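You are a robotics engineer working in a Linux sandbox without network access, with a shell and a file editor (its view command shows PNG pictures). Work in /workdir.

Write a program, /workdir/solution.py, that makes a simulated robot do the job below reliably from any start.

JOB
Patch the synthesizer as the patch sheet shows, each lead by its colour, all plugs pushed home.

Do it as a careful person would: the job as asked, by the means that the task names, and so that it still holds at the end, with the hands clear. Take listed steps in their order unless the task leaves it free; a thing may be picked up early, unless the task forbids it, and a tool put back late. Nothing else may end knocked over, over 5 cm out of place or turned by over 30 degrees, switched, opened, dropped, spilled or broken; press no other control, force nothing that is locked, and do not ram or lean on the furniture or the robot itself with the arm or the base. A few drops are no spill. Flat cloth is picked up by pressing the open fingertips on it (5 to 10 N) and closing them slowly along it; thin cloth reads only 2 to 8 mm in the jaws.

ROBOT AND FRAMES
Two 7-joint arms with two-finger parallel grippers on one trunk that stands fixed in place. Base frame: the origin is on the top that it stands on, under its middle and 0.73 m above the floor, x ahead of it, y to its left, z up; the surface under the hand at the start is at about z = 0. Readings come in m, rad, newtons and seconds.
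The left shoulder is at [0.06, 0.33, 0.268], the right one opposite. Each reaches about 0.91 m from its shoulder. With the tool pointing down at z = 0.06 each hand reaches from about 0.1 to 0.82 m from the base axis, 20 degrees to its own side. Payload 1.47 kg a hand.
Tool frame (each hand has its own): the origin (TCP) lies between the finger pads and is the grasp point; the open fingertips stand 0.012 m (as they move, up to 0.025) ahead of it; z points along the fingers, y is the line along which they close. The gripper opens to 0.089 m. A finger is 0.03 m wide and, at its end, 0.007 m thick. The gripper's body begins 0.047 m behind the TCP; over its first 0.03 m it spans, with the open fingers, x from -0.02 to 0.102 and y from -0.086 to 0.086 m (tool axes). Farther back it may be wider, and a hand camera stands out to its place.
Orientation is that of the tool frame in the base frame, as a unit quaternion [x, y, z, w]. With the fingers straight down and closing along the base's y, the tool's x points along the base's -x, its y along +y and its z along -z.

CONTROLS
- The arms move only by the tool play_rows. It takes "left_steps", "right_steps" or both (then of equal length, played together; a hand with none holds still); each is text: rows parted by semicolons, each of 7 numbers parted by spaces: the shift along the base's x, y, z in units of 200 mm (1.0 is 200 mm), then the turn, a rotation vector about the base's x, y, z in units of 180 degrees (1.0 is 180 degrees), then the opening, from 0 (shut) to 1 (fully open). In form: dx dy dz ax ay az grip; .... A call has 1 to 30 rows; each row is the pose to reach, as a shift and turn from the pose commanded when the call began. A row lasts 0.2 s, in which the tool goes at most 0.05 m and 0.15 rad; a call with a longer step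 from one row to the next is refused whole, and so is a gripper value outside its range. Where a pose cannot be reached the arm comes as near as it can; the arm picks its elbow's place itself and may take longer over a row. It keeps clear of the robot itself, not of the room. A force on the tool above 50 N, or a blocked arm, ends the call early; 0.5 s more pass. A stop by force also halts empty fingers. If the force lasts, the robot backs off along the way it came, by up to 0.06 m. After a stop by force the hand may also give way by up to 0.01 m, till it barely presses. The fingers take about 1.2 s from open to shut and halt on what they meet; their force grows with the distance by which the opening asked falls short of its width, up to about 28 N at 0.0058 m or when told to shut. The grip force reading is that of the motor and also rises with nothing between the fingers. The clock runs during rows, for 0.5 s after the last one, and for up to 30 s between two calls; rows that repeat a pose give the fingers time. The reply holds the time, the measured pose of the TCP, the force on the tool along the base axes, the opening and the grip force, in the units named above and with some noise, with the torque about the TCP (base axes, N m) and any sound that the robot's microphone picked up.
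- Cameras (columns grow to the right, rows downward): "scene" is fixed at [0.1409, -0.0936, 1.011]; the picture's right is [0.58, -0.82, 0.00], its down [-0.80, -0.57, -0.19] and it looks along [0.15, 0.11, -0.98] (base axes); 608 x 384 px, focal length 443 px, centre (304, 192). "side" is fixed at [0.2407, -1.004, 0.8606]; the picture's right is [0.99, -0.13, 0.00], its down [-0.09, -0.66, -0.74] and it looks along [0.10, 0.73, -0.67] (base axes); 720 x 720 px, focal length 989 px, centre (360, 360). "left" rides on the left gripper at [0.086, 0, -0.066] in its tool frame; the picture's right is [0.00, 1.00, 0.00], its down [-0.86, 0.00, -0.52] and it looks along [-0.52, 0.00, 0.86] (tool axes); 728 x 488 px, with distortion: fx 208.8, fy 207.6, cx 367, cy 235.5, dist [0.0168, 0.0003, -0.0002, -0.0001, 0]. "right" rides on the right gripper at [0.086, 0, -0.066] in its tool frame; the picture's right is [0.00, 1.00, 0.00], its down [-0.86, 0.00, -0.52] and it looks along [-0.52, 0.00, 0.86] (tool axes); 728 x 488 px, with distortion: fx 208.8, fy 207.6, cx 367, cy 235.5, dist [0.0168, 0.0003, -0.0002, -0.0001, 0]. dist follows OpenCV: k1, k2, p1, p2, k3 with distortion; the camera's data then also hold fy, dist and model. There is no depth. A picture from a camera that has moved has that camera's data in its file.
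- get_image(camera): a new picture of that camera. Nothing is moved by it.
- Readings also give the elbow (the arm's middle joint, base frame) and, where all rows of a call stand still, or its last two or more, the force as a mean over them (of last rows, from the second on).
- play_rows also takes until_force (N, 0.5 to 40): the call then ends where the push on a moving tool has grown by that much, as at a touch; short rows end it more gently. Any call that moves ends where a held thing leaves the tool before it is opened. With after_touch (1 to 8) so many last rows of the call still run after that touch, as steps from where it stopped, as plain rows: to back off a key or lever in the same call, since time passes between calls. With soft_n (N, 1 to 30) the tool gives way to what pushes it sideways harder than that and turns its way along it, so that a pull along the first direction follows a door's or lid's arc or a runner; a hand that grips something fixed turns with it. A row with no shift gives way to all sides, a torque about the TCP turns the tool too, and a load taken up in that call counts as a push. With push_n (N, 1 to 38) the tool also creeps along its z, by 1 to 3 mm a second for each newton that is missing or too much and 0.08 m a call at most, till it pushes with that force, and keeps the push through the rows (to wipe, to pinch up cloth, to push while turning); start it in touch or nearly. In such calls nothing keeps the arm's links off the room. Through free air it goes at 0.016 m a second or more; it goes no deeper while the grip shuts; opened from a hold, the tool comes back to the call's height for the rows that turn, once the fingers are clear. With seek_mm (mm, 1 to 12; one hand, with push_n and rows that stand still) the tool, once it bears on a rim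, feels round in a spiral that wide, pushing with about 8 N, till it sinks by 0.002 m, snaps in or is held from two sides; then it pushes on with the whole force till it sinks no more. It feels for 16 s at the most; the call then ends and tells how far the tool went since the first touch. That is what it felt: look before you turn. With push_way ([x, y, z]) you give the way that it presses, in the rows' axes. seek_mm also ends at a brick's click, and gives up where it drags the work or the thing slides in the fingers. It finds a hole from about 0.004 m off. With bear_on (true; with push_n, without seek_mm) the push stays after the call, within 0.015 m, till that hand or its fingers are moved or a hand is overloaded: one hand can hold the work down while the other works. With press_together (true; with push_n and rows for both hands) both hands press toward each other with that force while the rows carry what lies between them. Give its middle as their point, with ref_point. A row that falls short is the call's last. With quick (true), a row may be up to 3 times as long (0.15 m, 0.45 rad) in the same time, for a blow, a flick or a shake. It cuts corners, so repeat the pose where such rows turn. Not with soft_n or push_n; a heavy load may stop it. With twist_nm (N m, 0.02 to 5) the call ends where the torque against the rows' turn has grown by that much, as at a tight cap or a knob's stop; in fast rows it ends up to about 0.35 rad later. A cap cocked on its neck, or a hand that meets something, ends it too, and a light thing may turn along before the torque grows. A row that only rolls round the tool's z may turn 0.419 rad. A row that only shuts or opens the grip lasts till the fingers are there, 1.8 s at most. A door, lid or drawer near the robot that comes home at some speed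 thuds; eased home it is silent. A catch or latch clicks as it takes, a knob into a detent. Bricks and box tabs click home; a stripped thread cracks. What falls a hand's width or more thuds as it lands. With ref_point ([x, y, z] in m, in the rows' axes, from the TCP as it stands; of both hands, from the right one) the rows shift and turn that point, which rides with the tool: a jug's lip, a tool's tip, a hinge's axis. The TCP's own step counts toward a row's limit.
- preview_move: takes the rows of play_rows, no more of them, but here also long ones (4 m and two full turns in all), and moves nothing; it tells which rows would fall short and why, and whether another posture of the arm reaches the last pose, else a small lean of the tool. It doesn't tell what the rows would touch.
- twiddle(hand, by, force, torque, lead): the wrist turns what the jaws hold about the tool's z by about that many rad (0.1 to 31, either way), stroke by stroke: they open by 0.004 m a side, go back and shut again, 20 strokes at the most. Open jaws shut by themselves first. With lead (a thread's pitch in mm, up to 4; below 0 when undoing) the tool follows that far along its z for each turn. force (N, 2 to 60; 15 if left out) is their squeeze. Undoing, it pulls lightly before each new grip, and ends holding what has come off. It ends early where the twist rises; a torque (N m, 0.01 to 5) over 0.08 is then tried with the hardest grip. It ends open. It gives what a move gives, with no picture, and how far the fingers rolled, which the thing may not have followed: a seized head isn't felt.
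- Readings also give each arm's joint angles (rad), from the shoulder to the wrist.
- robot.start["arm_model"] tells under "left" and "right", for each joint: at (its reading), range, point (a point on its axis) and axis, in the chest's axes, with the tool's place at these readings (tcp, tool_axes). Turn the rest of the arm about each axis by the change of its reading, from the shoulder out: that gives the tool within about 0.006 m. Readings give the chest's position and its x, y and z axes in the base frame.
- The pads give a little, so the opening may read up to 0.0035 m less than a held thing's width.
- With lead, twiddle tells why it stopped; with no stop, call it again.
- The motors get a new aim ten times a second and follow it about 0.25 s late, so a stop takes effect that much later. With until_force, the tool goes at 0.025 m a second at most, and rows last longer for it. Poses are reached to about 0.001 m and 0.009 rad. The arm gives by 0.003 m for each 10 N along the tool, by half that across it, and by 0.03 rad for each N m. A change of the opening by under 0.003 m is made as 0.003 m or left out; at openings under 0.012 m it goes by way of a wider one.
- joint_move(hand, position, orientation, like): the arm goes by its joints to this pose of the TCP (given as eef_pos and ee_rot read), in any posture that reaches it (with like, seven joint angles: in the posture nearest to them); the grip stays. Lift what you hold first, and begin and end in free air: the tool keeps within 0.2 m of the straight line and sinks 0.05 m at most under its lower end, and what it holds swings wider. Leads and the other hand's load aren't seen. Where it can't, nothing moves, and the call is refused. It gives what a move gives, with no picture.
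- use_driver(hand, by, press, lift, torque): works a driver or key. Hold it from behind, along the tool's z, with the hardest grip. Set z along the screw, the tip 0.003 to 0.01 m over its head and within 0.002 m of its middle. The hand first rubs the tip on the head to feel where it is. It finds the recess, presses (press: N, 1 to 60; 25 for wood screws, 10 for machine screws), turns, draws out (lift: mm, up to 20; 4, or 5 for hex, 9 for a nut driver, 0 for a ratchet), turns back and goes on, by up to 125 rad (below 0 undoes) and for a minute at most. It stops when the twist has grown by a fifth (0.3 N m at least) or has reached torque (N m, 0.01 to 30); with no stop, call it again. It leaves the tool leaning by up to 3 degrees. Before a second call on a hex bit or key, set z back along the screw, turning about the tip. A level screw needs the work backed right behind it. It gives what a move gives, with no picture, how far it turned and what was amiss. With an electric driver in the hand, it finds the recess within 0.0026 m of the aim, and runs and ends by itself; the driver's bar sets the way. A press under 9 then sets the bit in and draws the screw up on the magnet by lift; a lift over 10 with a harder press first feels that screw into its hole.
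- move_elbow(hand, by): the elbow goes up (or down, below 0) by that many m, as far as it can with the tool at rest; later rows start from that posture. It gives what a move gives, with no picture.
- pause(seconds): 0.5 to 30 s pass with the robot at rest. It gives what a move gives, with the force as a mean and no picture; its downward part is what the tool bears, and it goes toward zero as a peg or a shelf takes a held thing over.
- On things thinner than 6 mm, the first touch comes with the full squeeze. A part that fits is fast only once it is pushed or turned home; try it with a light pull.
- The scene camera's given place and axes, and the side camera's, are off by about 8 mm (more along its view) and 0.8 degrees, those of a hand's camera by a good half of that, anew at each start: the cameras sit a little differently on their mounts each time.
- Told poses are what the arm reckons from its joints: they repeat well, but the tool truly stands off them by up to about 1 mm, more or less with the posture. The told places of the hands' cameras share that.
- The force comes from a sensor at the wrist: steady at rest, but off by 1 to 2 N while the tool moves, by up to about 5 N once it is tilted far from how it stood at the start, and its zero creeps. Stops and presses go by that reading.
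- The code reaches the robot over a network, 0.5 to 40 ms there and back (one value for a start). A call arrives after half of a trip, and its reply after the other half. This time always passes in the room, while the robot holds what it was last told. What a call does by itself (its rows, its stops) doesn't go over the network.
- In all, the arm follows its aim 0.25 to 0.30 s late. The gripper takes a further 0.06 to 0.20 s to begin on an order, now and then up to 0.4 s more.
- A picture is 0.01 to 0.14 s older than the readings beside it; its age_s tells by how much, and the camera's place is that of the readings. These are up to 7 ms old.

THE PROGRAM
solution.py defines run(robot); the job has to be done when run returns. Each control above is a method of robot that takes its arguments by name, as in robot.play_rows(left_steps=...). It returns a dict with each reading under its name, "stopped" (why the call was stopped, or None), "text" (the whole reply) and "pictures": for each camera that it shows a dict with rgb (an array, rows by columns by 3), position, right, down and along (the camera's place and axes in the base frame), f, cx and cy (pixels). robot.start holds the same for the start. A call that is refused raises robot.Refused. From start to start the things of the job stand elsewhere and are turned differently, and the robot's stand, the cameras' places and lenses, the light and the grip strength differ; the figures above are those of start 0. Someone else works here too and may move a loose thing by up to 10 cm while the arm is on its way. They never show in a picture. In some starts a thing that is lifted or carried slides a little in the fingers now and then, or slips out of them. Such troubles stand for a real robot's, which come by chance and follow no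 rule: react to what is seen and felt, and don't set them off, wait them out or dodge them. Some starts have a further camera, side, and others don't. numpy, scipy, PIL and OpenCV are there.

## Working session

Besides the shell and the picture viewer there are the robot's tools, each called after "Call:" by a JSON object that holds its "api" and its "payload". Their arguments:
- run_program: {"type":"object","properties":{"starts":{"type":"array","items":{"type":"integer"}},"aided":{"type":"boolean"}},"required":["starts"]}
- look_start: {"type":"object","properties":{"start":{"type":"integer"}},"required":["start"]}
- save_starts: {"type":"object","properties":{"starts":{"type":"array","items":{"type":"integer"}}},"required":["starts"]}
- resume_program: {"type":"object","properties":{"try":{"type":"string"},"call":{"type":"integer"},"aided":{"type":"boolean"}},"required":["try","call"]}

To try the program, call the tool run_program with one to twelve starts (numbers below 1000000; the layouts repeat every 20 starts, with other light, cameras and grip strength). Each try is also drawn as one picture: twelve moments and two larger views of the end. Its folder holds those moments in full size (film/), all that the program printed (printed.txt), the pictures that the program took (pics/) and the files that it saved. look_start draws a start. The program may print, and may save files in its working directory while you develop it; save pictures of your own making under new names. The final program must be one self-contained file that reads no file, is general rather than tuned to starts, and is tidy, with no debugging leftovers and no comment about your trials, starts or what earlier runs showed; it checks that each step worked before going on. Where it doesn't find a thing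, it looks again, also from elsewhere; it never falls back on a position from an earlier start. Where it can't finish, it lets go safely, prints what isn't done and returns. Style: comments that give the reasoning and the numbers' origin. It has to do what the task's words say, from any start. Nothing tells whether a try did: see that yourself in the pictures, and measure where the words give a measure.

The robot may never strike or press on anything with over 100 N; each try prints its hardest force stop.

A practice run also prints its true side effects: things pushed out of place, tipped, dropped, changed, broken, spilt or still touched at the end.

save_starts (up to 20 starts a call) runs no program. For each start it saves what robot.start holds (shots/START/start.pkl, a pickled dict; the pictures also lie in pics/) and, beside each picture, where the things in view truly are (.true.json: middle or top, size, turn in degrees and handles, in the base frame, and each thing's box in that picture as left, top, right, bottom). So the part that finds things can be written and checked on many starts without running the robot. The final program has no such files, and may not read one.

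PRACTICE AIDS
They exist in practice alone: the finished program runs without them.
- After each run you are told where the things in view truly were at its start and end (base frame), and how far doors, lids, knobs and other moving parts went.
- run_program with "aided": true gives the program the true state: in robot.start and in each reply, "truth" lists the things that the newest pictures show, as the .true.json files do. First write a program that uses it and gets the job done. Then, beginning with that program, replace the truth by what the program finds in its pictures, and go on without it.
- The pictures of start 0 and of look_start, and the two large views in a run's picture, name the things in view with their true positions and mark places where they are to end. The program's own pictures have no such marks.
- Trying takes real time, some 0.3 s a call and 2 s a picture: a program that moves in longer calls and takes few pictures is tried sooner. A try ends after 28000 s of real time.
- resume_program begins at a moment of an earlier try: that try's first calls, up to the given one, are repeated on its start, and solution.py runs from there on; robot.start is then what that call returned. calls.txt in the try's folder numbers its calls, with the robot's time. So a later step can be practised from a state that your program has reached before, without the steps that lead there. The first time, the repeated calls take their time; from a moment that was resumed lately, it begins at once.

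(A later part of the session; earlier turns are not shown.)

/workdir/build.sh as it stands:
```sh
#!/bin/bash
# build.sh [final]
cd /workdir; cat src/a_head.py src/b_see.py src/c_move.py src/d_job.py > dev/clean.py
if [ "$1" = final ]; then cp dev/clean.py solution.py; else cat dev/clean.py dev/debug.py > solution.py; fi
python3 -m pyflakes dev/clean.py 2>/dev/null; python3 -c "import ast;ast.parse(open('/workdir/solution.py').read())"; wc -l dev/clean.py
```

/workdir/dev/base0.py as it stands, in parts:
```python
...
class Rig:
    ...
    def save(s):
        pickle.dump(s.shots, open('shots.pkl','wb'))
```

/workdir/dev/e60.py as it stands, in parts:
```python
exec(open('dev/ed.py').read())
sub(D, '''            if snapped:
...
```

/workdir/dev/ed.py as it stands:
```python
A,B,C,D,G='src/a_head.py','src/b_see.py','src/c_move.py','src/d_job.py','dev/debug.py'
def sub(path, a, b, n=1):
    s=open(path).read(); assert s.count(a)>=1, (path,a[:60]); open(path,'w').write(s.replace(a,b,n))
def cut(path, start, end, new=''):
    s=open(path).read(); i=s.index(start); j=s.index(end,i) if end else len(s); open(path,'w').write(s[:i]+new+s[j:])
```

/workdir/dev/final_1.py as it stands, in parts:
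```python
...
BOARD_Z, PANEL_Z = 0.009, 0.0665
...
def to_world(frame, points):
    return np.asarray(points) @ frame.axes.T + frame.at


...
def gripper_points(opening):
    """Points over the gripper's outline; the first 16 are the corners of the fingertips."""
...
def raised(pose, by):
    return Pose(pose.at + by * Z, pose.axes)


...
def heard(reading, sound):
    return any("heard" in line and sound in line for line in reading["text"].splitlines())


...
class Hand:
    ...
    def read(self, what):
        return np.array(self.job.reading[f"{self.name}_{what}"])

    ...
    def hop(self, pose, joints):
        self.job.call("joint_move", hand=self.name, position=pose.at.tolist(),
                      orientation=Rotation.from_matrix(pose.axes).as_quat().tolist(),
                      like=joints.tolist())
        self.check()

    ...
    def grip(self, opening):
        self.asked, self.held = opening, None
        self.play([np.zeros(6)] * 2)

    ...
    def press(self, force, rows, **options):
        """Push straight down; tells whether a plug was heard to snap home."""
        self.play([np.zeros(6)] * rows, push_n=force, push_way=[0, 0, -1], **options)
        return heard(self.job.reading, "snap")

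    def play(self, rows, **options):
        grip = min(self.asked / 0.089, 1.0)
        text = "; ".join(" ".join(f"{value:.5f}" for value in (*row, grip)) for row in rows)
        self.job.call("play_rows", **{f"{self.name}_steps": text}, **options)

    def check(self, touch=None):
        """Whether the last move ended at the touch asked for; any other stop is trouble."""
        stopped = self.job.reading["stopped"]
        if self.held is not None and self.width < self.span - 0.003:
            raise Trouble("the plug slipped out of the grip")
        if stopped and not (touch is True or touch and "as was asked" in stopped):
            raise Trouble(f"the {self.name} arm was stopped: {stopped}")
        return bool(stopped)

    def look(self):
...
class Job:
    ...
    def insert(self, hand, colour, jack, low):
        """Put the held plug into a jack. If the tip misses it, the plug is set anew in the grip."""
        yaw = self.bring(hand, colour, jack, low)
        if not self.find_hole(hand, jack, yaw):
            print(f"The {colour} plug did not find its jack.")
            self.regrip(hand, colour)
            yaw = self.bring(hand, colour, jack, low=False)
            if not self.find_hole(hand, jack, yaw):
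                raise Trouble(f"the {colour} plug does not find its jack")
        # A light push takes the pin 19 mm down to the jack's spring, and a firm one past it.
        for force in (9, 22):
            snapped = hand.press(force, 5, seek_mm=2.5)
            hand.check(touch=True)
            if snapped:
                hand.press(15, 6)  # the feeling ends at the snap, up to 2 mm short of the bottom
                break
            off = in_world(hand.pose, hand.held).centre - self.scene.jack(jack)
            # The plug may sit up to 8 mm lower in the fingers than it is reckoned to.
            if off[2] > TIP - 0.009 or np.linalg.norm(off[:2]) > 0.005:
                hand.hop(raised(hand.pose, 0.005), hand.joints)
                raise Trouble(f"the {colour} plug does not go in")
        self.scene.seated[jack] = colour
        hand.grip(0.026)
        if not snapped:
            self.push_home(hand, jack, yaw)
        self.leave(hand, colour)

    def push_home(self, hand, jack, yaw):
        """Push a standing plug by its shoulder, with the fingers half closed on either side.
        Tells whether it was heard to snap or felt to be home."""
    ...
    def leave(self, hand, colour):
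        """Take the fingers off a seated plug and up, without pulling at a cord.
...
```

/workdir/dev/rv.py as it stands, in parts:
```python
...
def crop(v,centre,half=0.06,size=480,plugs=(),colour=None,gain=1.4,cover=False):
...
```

```bash
cd /workdir; mkdir -p dev/old15 && cp src/*.py dev/old15/; python - <<'E'
exec(open('dev/ed.py').read())
sub(D,'''            if snapped:
                hand.press(15, 6)  # the feeling ends at the snap, up to 2 mm short of the bottom
                break
''','''            if snapped:
                break
''',1)
sub(D,'''        self.scene.seated[jack] = colour
        hand.grip(0.026)
        if not snapped:
            self.push_home(hand, jack, yaw)
        self.leave(hand, colour)
''','''        self.scene.seated[jack] = colour
        if snapped:
            hand.follow_through()
        hand.grip(0.026)
        if not snapped:
            self.push_home(hand, jack, yaw)
        self.leave(hand, colour)
''',1)
sub(C,'''        return heard(self.job.reading, "snap")

''','''        return heard(self.job.reading, "snap")

    def follow_through(self):
        """Push a plug that has snapped down to its jack's bottom, which may be 2 mm farther.

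        It slides between the pads as it is pushed, so a finger's corner can come to rest on the
        panel before the collar does. The fingers then take a new hold higher up.
        """
        tips = to_world(self.pose, gripper_points(self.width)[:16])
        if tips[:, 2].min() < PANEL_Z + 0.003:
            self.grip(self.width + 0.005)  # too little for a cord to get in
            self.hop(raised(self.pose, 0.005), self.joints)
            self.grip(0)
        self.press(15, 6)

''',1)
E
./build.sh final; diff dev/final_1.py solution.py; python -m pyflakes solution.py 2>&1 | head; awk 'length>110' solution.py | wc -l
```

```text
2237 dev/clean.py
1213a1214,1226
>     def follow_through(self):
>         """Push a plug that has snapped down to its jack's bottom, which may be 2 mm farther.
> 
>         It slides between the pads as it is pushed, so a finger's corner can come to rest on the
>         panel before the collar does. The fingers then take a new hold higher up.
>         """
>         tips = to_world(self.pose, gripper_points(self.width)[:16])
>         if tips[:, 2].min() < PANEL_Z + 0.003:
>             self.grip(self.width + 0.005)  # too little for a cord to get in
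>             self.hop(raised(self.pose, 0.005), self.joints)
>             self.grip(0)
>         self.press(15, 6)
> 
1987d1999
<                 hand.press(15, 6)  # the feeling ends at the snap, up to 2 mm short of the bottom
1994a2007,2008
>         if snapped:
>             hand.follow_through()
python3.13: No module named pyflakes
0
```

Call:
{"api": "run_program", "payload": {"starts": [800,801,802,804,805,806,807,808,809,810,811,813]}}

```text
start 800: the program ran to its end; ended at 1463 s after 768 calls; force stops 0; side effects: none; picture: runs/061_start800/film.png
truly, at the start (base frame, m): yellow synthesizer lead middle [0.414, -0.238, 0.013]; yellow synthesizer plug middle [0.274, -0.216, 0.017], turned -90.0 degrees; yellow synthesizer plug middle [0.274, -0.26, 0.017], turned -90.0 degrees; green synthesizer lead middle [0.414, 0.287, 0.013]; green synthesizer plug middle [0.273, 0.309, 0.017], turned -90.0 degrees; green synthesizer plug middle [0.273, 0.265, 0.017], turned -90.0 degrees; red synthesizer lead middle [0.414, -0.333, 0.013]; red synthesizer plug middle [0.274, -0.311, 0.017], turned -90.0 degrees; red synthesizer plug middle [0.274, -0.355, 0.017], turned -90.0 degrees; blue synthesizer lead middle [0.414, 0.192, 0.013]; blue synthesizer plug middle [0.273, 0.214, 0.017], turned -90.0 degrees; blue synthesizer plug middle [0.273, 0.17, 0.017], turned -90.0 degrees; desktop synthesizer middle [0.37, -0.023, 0.045], turned -90.0 degrees; synthesizer kit board middle [0.37, -0.023, 0.005], turned -90.0 degrees; patch sheet middle [0.65, -0.045, 0.133], turned -91.0 degrees
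truly, at the end (base frame, m): yellow synthesizer lead middle [0.391, -0.062, 0.132]; yellow synthesizer plug middle [0.365, 0.052, 0.076], turned 121.0 degrees; yellow synthesizer plug middle [0.31, -0.148, 0.076], turned -121.0 degrees; green synthesizer lead middle [0.4, -0.119, 0.121]; green synthesizer plug middle [0.365, -0.148, 0.076], turned -138.0 degrees; green synthesizer plug middle [0.31, -0.048, 0.076], turned -36.0 degrees; red synthesizer lead middle [0.384, 0.047, 0.116]; red synthesizer plug middle [0.365, -0.048, 0.076], turned -93.0 degrees; red synthesizer plug middle [0.31, 0.102, 0.076], turned 19.0 degrees; blue synthesizer lead middle [0.389, 0.056, 0.105]; blue synthesizer plug middle [0.309, 0.002, 0.076], turned -91.0 degrees; blue synthesizer plug middle [0.365, 0.103, 0.076], turned -13.0 degrees
All four leads are patched.

start 801: the program ran to its end; ended at 1548 s after 807 calls; force stops 0; side effects: none; picture: runs/061_start801/film.png
truly, at the start (base frame, m): yellow synthesizer lead middle [0.414, -0.188, 0.013]; yellow synthesizer plug middle [0.274, -0.166, 0.017], turned -90.0 degrees; yellow synthesizer plug middle [0.274, -0.21, 0.017], turned -90.0 degrees; green synthesizer lead middle [0.414, 0.337, 0.013]; green synthesizer plug middle [0.273, 0.359, 0.017], turned -90.0 degrees; green synthesizer plug middle [0.273, 0.315, 0.017], turned -90.0 degrees; red synthesizer lead middle [0.414, -0.283, 0.013]; red synthesizer plug middle [0.274, -0.261, 0.017], turned -90.0 degrees; red synthesizer plug middle [0.274, -0.305, 0.017], turned -90.0 degrees; blue synthesizer lead middle [0.414, 0.242, 0.013]; blue synthesizer plug middle [0.273, 0.264, 0.017], turned -90.0 degrees; blue synthesizer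 plug middle [0.273, 0.22, 0.017], turned -90.0 degrees; desktop synthesizer middle [0.369, 0.027, 0.045], turned -90.0 degrees; synthesizer kit board middle [0.369, 0.027, 0.005], turned -90.0 degrees; patch sheet middle [0.644, 0.012, 0.133], turned -90.0 degrees
truly, at the end (base frame, m): yellow synthesizer lead middle [0.356, 0.023, 0.136]; yellow synthesizer plug middle [0.365, 0.102, 0.076], turned -121.0 degrees; yellow synthesizer plug middle [0.31, -0.098, 0.076], turned -108.0 degrees; green synthesizer lead middle [0.401, -0.037, 0.121]; green synthesizer plug middle [0.365, -0.098, 0.076], turned -156.0 degrees; green synthesizer plug middle [0.31, 0.002, 0.076], turned -67.0 degrees; red synthesizer lead middle [0.395, 0.098, 0.114]; red synthesizer plug middle [0.365, 0.002, 0.076], turned -81.0 degrees; red synthesizer plug middle [0.31, 0.152, 0.076], turned 13.0 degrees; blue synthesizer lead middle [0.402, 0.075, 0.114]; blue synthesizer plug middle [0.31, 0.052, 0.076], turned -67.0 degrees; blue synthesizer plug middle [0.365, 0.152, 0.076], turned -13.0 degrees
Trouble: the plug slipped out of the grip.
Trouble: the plug slipped out of the grip.
All four leads are patched.

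start 802: the program ran to its end; ended at 1827 s after 929 calls; force stops 0; side effects: none; picture: runs/061_start802/film.png
truly, at the start (base frame, m): yellow synthesizer lead middle [0.414, -0.296, 0.013]; yellow synthesizer plug middle [0.273, -0.275, 0.017], turned -90.0 degrees; yellow synthesizer plug middle [0.273, -0.318, 0.017], turned -90.0 degrees; green synthesizer lead middle [0.41, 0.229, 0.013]; green synthesizer plug middle [0.269, 0.25, 0.017], turned -90.0 degrees; green synthesizer plug middle [0.27, 0.207, 0.017], turned -90.0 degrees; red synthesizer lead middle [0.415, -0.39, 0.013]; red synthesizer plug middle [0.274, -0.37, 0.017], turned -90.0 degrees; red synthesizer plug middle [0.274, -0.413, 0.017], turned -90.0 degrees; blue synthesizer lead middle [0.411, 0.135, 0.013]; blue synthesizer plug middle [0.27, 0.156, 0.017], turned -90.0 degrees; blue synthesizer plug middle [0.27, 0.111, 0.017], turned -90.0 degrees; patch sheet middle [0.649, -0.054, 0.133], turned -90.0 degrees; desktop synthesizer middle [0.368, -0.081, 0.045], turned -90.0 degrees; synthesizer kit board middle [0.368, -0.081, 0.005], turned -90.0 degrees
truly, at the end (base frame, m): yellow synthesizer lead middle [0.384, -0.111, 0.152]; yellow synthesizer plug middle [0.363, -0.005, 0.076], turned -141.0 degrees; yellow synthesizer plug middle [0.309, -0.206, 0.076], turned -158.0 degrees; green synthesizer lead middle [0.346, -0.143, 0.211]; green synthesizer plug middle [0.364, -0.205, 0.076], turned 50.0 degrees; green synthesizer plug middle [0.308, -0.106, 0.076], turned -116.0 degrees; red synthesizer lead middle [0.378, -0.016, 0.116]; red synthesizer plug middle [0.363, -0.106, 0.076], turned 86.0 degrees; red synthesizer plug middle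 [0.307, 0.044, 0.076], turned 23.0 degrees; blue synthesizer lead middle [0.289, 0.013, 0.092]; blue synthesizer plug middle [0.362, 0.044, 0.076], turned -157.0 degrees; blue synthesizer plug middle [0.308, -0.056, 0.076], turned 119.0 degrees
Trouble: the plug slipped out of the grip.
Laying the blue plug down: the plug slipped out of the grip.
The right hand is held back on its way up.
The right hand is held back on its way up.
The right hand is held back on its way up.
The right hand is held back on its way up.
The right hand is held back on its way up.
The left hand is held back on its way up.
The right hand is held back on its way up.
The right hand is held back on its way up.
All four leads are patched.

start 804: the program ran to its end; ended at 1516 s after 782 calls; force stops 0; side effects: none; picture: runs/061_start804/film.png
truly, at the start (base frame, m): yellow synthesizer lead middle [0.416, -0.201, 0.013]; yellow synthesizer plug middle [0.275, -0.179, 0.017], turned -90.0 degrees; yellow synthesizer plug middle [0.275, -0.223, 0.017], turned -90.0 degrees; green synthesizer lead middle [0.414, 0.324, 0.013]; green synthesizer plug middle [0.274, 0.346, 0.017], turned -90.0 degrees; green synthesizer plug middle [0.274, 0.302, 0.017], turned -90.0 degrees; red synthesizer lead middle [0.417, -0.296, 0.013]; red synthesizer plug middle [0.276, -0.274, 0.017], turned -90.0 degrees; red synthesizer plug middle [0.276, -0.318, 0.017], turned -90.0 degrees; blue synthesizer lead middle [0.414, 0.229, 0.013]; blue synthesizer plug middle [0.274, 0.251, 0.017], turned -90.0 degrees; blue synthesizer plug middle [0.274, 0.207, 0.017], turned -90.0 degrees; desktop synthesizer middle [0.371, 0.014, 0.045], turned -90.0 degrees; patch sheet middle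 [0.645, 0.027, 0.133], turned -90.0 degrees; synthesizer kit board middle [0.371, 0.014, 0.005], turned -90.0 degrees
truly, at the end (base frame, m): yellow synthesizer lead middle [0.395, -0.014, 0.122]; yellow synthesizer plug middle [0.366, 0.089, 0.076], turned -129.0 degrees; yellow synthesizer plug middle [0.311, -0.111, 0.076], turned -120.0 degrees; green synthesizer lead middle [0.403, -0.054, 0.118]; green synthesizer plug middle [0.366, -0.111, 0.076], turned -151.0 degrees; green synthesizer plug middle [0.311, -0.011, 0.076], turned -56.0 degrees; red synthesizer lead middle [0.392, 0.084, 0.114]; red synthesizer plug middle [0.366, -0.011, 0.076], turned -80.0 degrees; red synthesizer plug middle [0.31, 0.139, 0.076], turned 4.0 degrees; blue synthesizer lead middle [0.399, 0.062, 0.116]; blue synthesizer plug middle [0.311, 0.039, 0.076], turned -78.0 degrees; blue synthesizer plug middle [0.365, 0.139, 0.076], turned -16.0 degrees
The left hand is held back on its way up.
The left hand is held back on its way up.
The right hand is held back on its way up.
The right hand is held back on its way up.
The left hand is held back on its way up.
All four leads are patched.

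start 805: the program ran to its end; ended at 1689 s after 880 calls; force stops 0; side effects: none; picture: runs/061_start805/film.png
truly, at the start (base frame, m): yellow synthesizer lead middle [0.364, -0.188, 0.013]; yellow synthesizer plug middle [0.224, -0.166, 0.017], turned -90.0 degrees; yellow synthesizer plug middle [0.224, -0.21, 0.017], turned -90.0 degrees; green synthesizer lead middle [0.364, 0.337, 0.013]; green synthesizer plug middle [0.223, 0.359, 0.017], turned -90.0 degrees; green synthesizer plug middle [0.223, 0.315, 0.017], turned -90.0 degrees; red synthesizer lead middle [0.364, -0.283, 0.013]; red synthesizer plug middle [0.224, -0.261, 0.017], turned -90.0 degrees; red synthesizer plug middle [0.224, -0.305, 0.017], turned -90.0 degrees; blue synthesizer lead middle [0.364, 0.242, 0.013]; blue synthesizer plug middle [0.223, 0.264, 0.017], turned -90.0 degrees; blue synthesizer plug middle [0.223, 0.22, 0.017], turned -90.0 degrees; patch sheet middle [0.593, 0.039, 0.133], turned -90.0 degrees; desktop synthesizer middle [0.319, 0.027, 0.045], turned -90.0 degrees; synthesizer kit board middle [0.319, 0.027, 0.005], turned -90.0 degrees
truly, at the end (base frame, m): yellow synthesizer lead middle [0.343, -0.013, 0.135]; yellow synthesizer plug middle [0.315, 0.102, 0.076], turned 117.0 degrees; yellow synthesizer plug middle [0.26, -0.097, 0.076], turned -122.0 degrees; green synthesizer lead middle [0.351, -0.043, 0.117]; green synthesizer plug middle [0.315, -0.098, 0.076], turned 179.0 degrees; green synthesizer plug middle [0.26, 0.002, 0.076], turned -28.0 degrees; red synthesizer lead middle [0.343, 0.108, 0.136]; red synthesizer plug middle [0.315, 0.003, 0.076], turned -81.0 degrees; red synthesizer plug middle [0.26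, 0.153, 0.076], turned 31.0 degrees; blue synthesizer lead middle [0.268, 0.118, 0.204]; blue synthesizer plug middle [0.315, 0.152, 0.076], turned 82.0 degrees; blue synthesizer plug middle [0.26, 0.052, 0.076], turned 143.0 degrees
The left hand is held back on its way up.
All four leads are patched.

start 806: the program ran to its end; ended at 1567 s after 822 calls; force stops 0; side effects: none; picture: runs/061_start806/film.png
truly, at the start (base frame, m): yellow synthesizer lead middle [0.412, -0.227, 0.013]; yellow synthesizer plug middle [0.272, -0.205, 0.017], turned -90.0 degrees; yellow synthesizer plug middle [0.272, -0.249, 0.017], turned -90.0 degrees; green synthesizer lead middle [0.409, 0.298, 0.013]; green synthesizer plug middle [0.268, 0.32, 0.017], turned -90.0 degrees; green synthesizer plug middle [0.268, 0.276, 0.017], turned -90.0 degrees; red synthesizer lead middle [0.413, -0.321, 0.013]; red synthesizer plug middle [0.272, -0.3, 0.017], turned -90.0 degrees; red synthesizer plug middle [0.273, -0.344, 0.017], turned -90.0 degrees; blue synthesizer lead middle [0.409, 0.204, 0.013]; blue synthesizer plug middle [0.269, 0.225, 0.017], turned -90.0 degrees; blue synthesizer plug middle [0.269, 0.181, 0.017], turned -90.0 degrees; desktop synthesizer middle [0.366, -0.012, 0.045], turned -90.0 degrees; patch sheet middle [0.645, -0.023, 0.133], turned -90.0 degrees; synthesizer kit board middle [0.366, -0.012, 0.005], turned -90.0 degrees
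truly, at the end (base frame, m): yellow synthesizer lead middle [0.35, -0.016, 0.135]; yellow synthesizer plug middle [0.361, 0.063, 0.076], turned -119.0 degrees; yellow synthesizer plug middle [0.307, -0.137, 0.076], turned -120.0 degrees; green synthesizer lead middle [0.4, -0.093, 0.144]; green synthesizer plug middle [0.362, -0.136, 0.076], turned -138.0 degrees; green synthesizer plug middle [0.307, -0.037, 0.076], turned -36.0 degrees; red synthesizer lead middle [0.381, 0.064, 0.108]; red synthesizer plug middle [0.362, -0.036, 0.076], turned -85.0 degrees; red synthesizer plug middle [0.306, 0.113, 0.076], turned 16.0 degrees; blue synthesizer lead middle [0.4, 0.032, 0.125]; blue synthesizer plug middle [0.307, 0.013, 0.076], turned -94.0 degrees; blue synthesizer plug middle [0.361, 0.113, 0.076], turned -17.0 degrees
All four leads are patched.

start 807: the program ran to its end; ended at 1478 s after 765 calls; force stops 0; side effects: none; picture: runs/061_start807/film.png
truly, at the start (base frame, m): yellow synthesizer lead middle [0.408, -0.218, 0.013]; yellow synthesizer plug middle [0.267, -0.203, 0.017], turned -87.0 degrees; yellow synthesizer plug middle [0.269, -0.247, 0.017], turned -87.0 degrees; green synthesizer lead middle [0.382, 0.306, 0.013]; green synthesizer plug middle [0.241, 0.322, 0.017], turned -87.0 degrees; green synthesizer plug middle [0.243, 0.278, 0.017], turned -87.0 degrees; red synthesizer lead middle [0.413, -0.312, 0.013]; red synthesizer plug middle [0.271, -0.298, 0.017], turned -87.0 degrees; red synthesizer plug middle [0.273, -0.342, 0.017], turned -87.0 degrees; blue synthesizer lead middle [0.387, 0.212, 0.013]; blue synthesizer plug middle [0.245, 0.227, 0.017], turned -87.0 degrees; blue synthesizer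 plug middle [0.248, 0.183, 0.017], turned -87.0 degrees; desktop synthesizer middle [0.353, -0.005, 0.045], turned -87.0 degrees; synthesizer kit board middle [0.353, -0.005, 0.005], turned -87.0 degrees; patch sheet middle [0.645, -0.012, 0.133], turned -90.0 degrees
truly, at the end (base frame, m): yellow synthesizer lead middle [0.375, -0.031, 0.12]; yellow synthesizer plug middle [0.344, 0.07, 0.076], turned -131.0 degrees; yellow synthesizer plug middle [0.299, -0.133, 0.076], turned -120.0 degrees; green synthesizer lead middle [0.389, -0.077, 0.118]; green synthesizer plug middle [0.354, -0.13, 0.076], turned -151.0 degrees; green synthesizer plug middle [0.295, -0.033, 0.076], turned -36.0 degrees; red synthesizer lead middle [0.372, 0.053, 0.108]; red synthesizer plug middle [0.349, -0.031, 0.076], turned -83.0 degrees; red synthesizer plug middle [0.287, 0.117, 0.076], turned 21.0 degrees; blue synthesizer lead middle [0.372, 0.065, 0.106]; blue synthesizer plug middle [0.292, 0.017, 0.076], turned -102.0 degrees; blue synthesizer plug middle [0.342, 0.12, 0.076], turned -6.0 degrees
The right hand is held back on its way up.
The right hand is held back on its way up.
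All four leads are patched.

start 808: the program ran to its end; ended at 1855 s after 934 calls; force stops 0; side effects: none; picture: runs/061_start808/film.png
truly, at the start (base frame, m): yellow synthesizer lead middle [0.414, -0.238, 0.013]; yellow synthesizer plug middle [0.274, -0.216, 0.017], turned -90.0 degrees; yellow synthesizer plug middle [0.274, -0.26, 0.017], turned -90.0 degrees; green synthesizer lead middle [0.414, 0.287, 0.013]; green synthesizer plug middle [0.273, 0.309, 0.017], turned -90.0 degrees; green synthesizer plug middle [0.273, 0.265, 0.017], turned -90.0 degrees; red synthesizer lead middle [0.414, -0.333, 0.013]; red synthesizer plug middle [0.274, -0.311, 0.017], turned -90.0 degrees; red synthesizer plug middle [0.274, -0.355, 0.017], turned -90.0 degrees; blue synthesizer lead middle [0.414, 0.192, 0.013]; blue synthesizer plug middle [0.273, 0.214, 0.017], turned -90.0 degrees; blue synthesizer plug middle [0.273, 0.17, 0.017], turned -90.0 degrees; desktop synthesizer middle [0.37, -0.023, 0.045], turned -90.0 degrees; synthesizer kit board middle [0.37, -0.023, 0.005], turned -90.0 degrees; patch sheet middle [0.643, -0.004, 0.133], turned -90.0 degrees
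truly, at the end (base frame, m): yellow synthesizer lead middle [0.392, -0.063, 0.138]; yellow synthesizer plug middle [0.365, 0.052, 0.076], turned 121.0 degrees; yellow synthesizer plug middle [0.31, -0.148, 0.076], turned -121.0 degrees; green synthesizer lead middle [0.406, -0.085, 0.148]; green synthesizer plug middle [0.365, -0.148, 0.076], turned 106.0 degrees; green synthesizer plug middle [0.31, -0.048, 0.076], turned -36.0 degrees; red synthesizer lead middle [0.312, -0.001, 0.115]; red synthesizer plug middle [0.365, -0.048, 0.076], turned -94.0 degrees; red synthesizer plug middle [0.31, 0.102, 0.076], turned 23.0 degrees; blue synthesizer lead middle [0.407, 0.039, 0.131]; blue synthesizer plug middle [0.31, 0.002, 0.076], turned -93.0 degrees; blue synthesizer plug middle [0.364, 0.102, 0.076], turned 72.0 degrees
A cord has tugged at the hand.
A cord has tugged at the hand.
The left hand is held back on its way up.
All four leads are patched.

start 809: the program ran to its end; ended at 1693 s after 880 calls; force stops 0; side effects: none; picture: runs/061_start809/film.png
truly, at the start (base frame, m): yellow synthesizer lead middle [0.363, -0.208, 0.013]; yellow synthesizer plug middle [0.222, -0.189, 0.017], turned -89.0 degrees; yellow synthesizer plug middle [0.223, -0.233, 0.017], turned -89.0 degrees; green synthesizer lead middle [0.353, 0.317, 0.013]; green synthesizer plug middle [0.212, 0.336, 0.017], turned -89.0 degrees; green synthesizer plug middle [0.213, 0.292, 0.017], turned -89.0 degrees; red synthesizer lead middle [0.365, -0.303, 0.013]; red synthesizer plug middle [0.224, -0.284, 0.017], turned -89.0 degrees; red synthesizer plug middle [0.225, -0.328, 0.017], turned -89.0 degrees; blue synthesizer lead middle [0.354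, 0.222, 0.013]; blue synthesizer plug middle [0.214, 0.241, 0.017], turned -89.0 degrees; blue synthesizer plug middle [0.215, 0.197, 0.017], turned -89.0 degrees; desktop synthesizer middle [0.314, 0.006, 0.045], turned -89.0 degrees; patch sheet middle [0.595, 0.027, 0.133], turned -90.0 degrees; synthesizer kit board middle [0.314, 0.006, 0.005], turned -89.0 degrees
truly, at the end (base frame, m): yellow synthesizer lead middle [0.328, -0.029, 0.127]; yellow synthesizer plug middle [0.308, 0.081, 0.076], turned 115.0 degrees; yellow synthesizer plug middle [0.257, -0.12, 0.076], turned -122.0 degrees; green synthesizer lead middle [0.348, -0.064, 0.118]; green synthesizer plug middle [0.312, -0.119, 0.076], turned -162.0 degrees; green synthesizer plug middle [0.255, -0.02, 0.076], turned -30.0 degrees; red synthesizer lead middle [0.332, 0.089, 0.121]; red synthesizer plug middle [0.31, -0.019, 0.076], turned -81.0 degrees; red synthesizer plug middle [0.252, 0.13, 0.076], turned 37.0 degrees; blue synthesizer lead middle [0.3, 0.076, 0.175]; blue synthesizer plug middle [0.307, 0.131, 0.076], turned 67.0 degrees; blue synthesizer plug middle [0.254, 0.03, 0.076], turned 147.0 degrees
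A cord has tugged at the hand.
The left hand is held back on its way up.
All four leads are patched.

start 810: the program ran to its end; ended at 1785 s after 908 calls; force stops 0; side effects: none; picture: runs/061_start810/film.png
truly, at the start (base frame, m): yellow synthesizer lead middle [0.364, -0.238, 0.013]; yellow synthesizer plug middle [0.224, -0.216, 0.017], turned -90.0 degrees; yellow synthesizer plug middle [0.224, -0.26, 0.017], turned -90.0 degrees; green synthesizer lead middle [0.364, 0.287, 0.013]; green synthesizer plug middle [0.223, 0.309, 0.017], turned -90.0 degrees; green synthesizer plug middle [0.223, 0.265, 0.017], turned -90.0 degrees; red synthesizer lead middle [0.364, -0.333, 0.013]; red synthesizer plug middle [0.224, -0.311, 0.017], turned -90.0 degrees; red synthesizer plug middle [0.224, -0.355, 0.017], turned -90.0 degrees; blue synthesizer lead middle [0.364, 0.192, 0.013]; blue synthesizer plug middle [0.223, 0.214, 0.017], turned -90.0 degrees; blue synthesizer plug middle [0.223, 0.17, 0.017], turned -90.0 degrees; desktop synthesizer middle [0.32, -0.023, 0.045], turned -90.0 degrees; patch sheet middle [0.595, -0.023, 0.133], turned -90.0 degrees; synthesizer kit board middle [0.32, -0.023, 0.005], turned -90.0 degrees
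truly, at the end (base frame, m): yellow synthesizer lead middle [0.287, -0.014, 0.12]; yellow synthesizer plug middle [0.314, 0.052, 0.076], turned -137.0 degrees; yellow synthesizer plug middle [0.26, -0.147, 0.076], turned -131.0 degrees; green synthesizer lead middle [0.354, -0.096, 0.118]; green synthesizer plug middle [0.314, -0.148, 0.076], turned -147.0 degrees; green synthesizer plug middle [0.26, -0.048, 0.076], turned -26.0 degrees; red synthesizer lead middle [0.339, 0.052, 0.16]; red synthesizer plug middle [0.314, -0.047, 0.076], turned -86.0 degrees; red synthesizer plug middle [0.259, 0.102, 0.076], turned 26.0 degrees; blue synthesizer lead middle [0.324, 0.005, 0.114]; blue synthesizer plug middle [0.315, 0.102, 0.076], turned 104.0 degrees; blue synthesizer plug middle [0.259, 0.002, 0.076], turned -96.0 degrees
All four leads are patched.

start 811: the program ran to its end; ended at 1487 s after 776 calls; force stops 0; side effects: none; picture: runs/061_start811/film.png
truly, at the start (base frame, m): yellow synthesizer lead middle [0.414, -0.188, 0.013]; yellow synthesizer plug middle [0.274, -0.166, 0.017], turned -90.0 degrees; yellow synthesizer plug middle [0.274, -0.21, 0.017], turned -90.0 degrees; green synthesizer lead middle [0.414, 0.337, 0.013]; green synthesizer plug middle [0.274, 0.359, 0.017], turned -90.0 degrees; green synthesizer plug middle [0.274, 0.315, 0.017], turned -90.0 degrees; red synthesizer lead middle [0.414, -0.283, 0.013]; red synthesizer plug middle [0.274, -0.261, 0.017], turned -90.0 degrees; red synthesizer plug middle [0.274, -0.305, 0.017], turned -90.0 degrees; blue synthesizer lead middle [0.414, 0.242, 0.013]; blue synthesizer plug middle [0.274, 0.264, 0.017], turned -90.0 degrees; blue synthesizer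 plug middle [0.274, 0.22, 0.017], turned -90.0 degrees; desktop synthesizer middle [0.369, 0.027, 0.045], turned -90.0 degrees; synthesizer kit board middle [0.369, 0.027, 0.005], turned -90.0 degrees; patch sheet middle [0.645, 0.027, 0.133], turned -90.0 degrees
truly, at the end (base frame, m): yellow synthesizer lead middle [0.354, 0.018, 0.141]; yellow synthesizer plug middle [0.365, 0.102, 0.076], turned -120.0 degrees; yellow synthesizer plug middle [0.31, -0.098, 0.076], turned -111.0 degrees; green synthesizer lead middle [0.401, -0.04, 0.118]; green synthesizer plug middle [0.364, -0.098, 0.076], turned -153.0 degrees; green synthesizer plug middle [0.31, 0.002, 0.076], turned -67.0 degrees; red synthesizer lead middle [0.395, 0.096, 0.111]; red synthesizer plug middle [0.365, 0.002, 0.076], turned -84.0 degrees; red synthesizer plug middle [0.31, 0.152, 0.076], turned 3.0 degrees; blue synthesizer lead middle [0.4, 0.073, 0.114]; blue synthesizer plug middle [0.31, 0.052, 0.076], turned -75.0 degrees; blue synthesizer plug middle [0.365, 0.152, 0.076], turned -12.0 degrees
The right hand is held back on its way up.
All four leads are patched.

start 813: the program ran to its end; ended at 1652 s after 838 calls; force stops 0; side effects: none; picture: runs/061_start813/film.png
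truly, at the start (base frame, m): yellow synthesizer lead middle [0.414, -0.238, 0.013]; yellow synthesizer plug middle [0.274, -0.216, 0.017], turned -90.0 degrees; yellow synthesizer plug middle [0.274, -0.26, 0.017], turned -90.0 degrees; green synthesizer lead middle [0.414, 0.287, 0.013]; green synthesizer plug middle [0.273, 0.309, 0.017], turned -90.0 degrees; green synthesizer plug middle [0.273, 0.265, 0.017], turned -90.0 degrees; red synthesizer lead middle [0.414, -0.333, 0.013]; red synthesizer plug middle [0.274, -0.311, 0.017], turned -90.0 degrees; red synthesizer plug middle [0.274, -0.355, 0.017], turned -90.0 degrees; blue synthesizer lead middle [0.414, 0.192, 0.013]; blue synthesizer plug middle [0.273, 0.214, 0.017], turned -90.0 degrees; blue synthesizer plug middle [0.273, 0.17, 0.017], turned -90.0 degrees; desktop synthesizer middle [0.37, -0.023, 0.045], turned -90.0 degrees; synthesizer kit board middle [0.37, -0.023, 0.005], turned -90.0 degrees; patch sheet middle [0.645, -0.023, 0.133], turned -90.0 degrees
truly, at the end (base frame, m): yellow synthesizer lead middle [0.388, -0.063, 0.15]; yellow synthesizer plug middle [0.365, 0.052, 0.076], turned 101.0 degrees; yellow synthesizer plug middle [0.31, -0.148, 0.076], turned -122.0 degrees; green synthesizer lead middle [0.4, -0.079, 0.149]; green synthesizer plug middle [0.365, -0.148, 0.076], turned -135.0 degrees; green synthesizer plug middle [0.31, -0.048, 0.076], turned -38.0 degrees; red synthesizer lead middle [0.386, 0.043, 0.112]; red synthesizer plug middle [0.365, -0.048, 0.076], turned -91.0 degrees; red synthesizer plug middle [0.31, 0.102, 0.076], turned 23.0 degrees; blue synthesizer lead middle [0.389, 0.055, 0.099]; blue synthesizer plug middle [0.31, 0.002, 0.076],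 turned -91.0 degrees; blue synthesizer plug middle [0.365, 0.102, 0.076], turned 5.0 degrees
Trouble: the plug slipped out of the grip.
All four leads are patched.
```

```bash
cd /workdir; cp solution.py dev/final_2.py; python - <<'E'
from PIL import Image, ImageDraw
import glob
ds=sorted(glob.glob('runs/061_*'))
m=Image.new('RGB',(4*480,3*330))
for i,d in enumerate(ds):
    im=Image.open(sorted(glob.glob(d+'/film/*.png'))[-1]).convert('RGB'); W,H=im.size
    if W==H: im=im.crop((W*0.15,H*0.2,W*0.95,H*0.75))
    im=im.resize((480,330),Image.LANCZOS); ImageDraw.Draw(im).text((4,4),d[-3:],fill='yellow')
    m.paste(im,((i%4)*480,(i//4)*330))
m.save('mine/z061.png')
E
```

```text
(no output)
```

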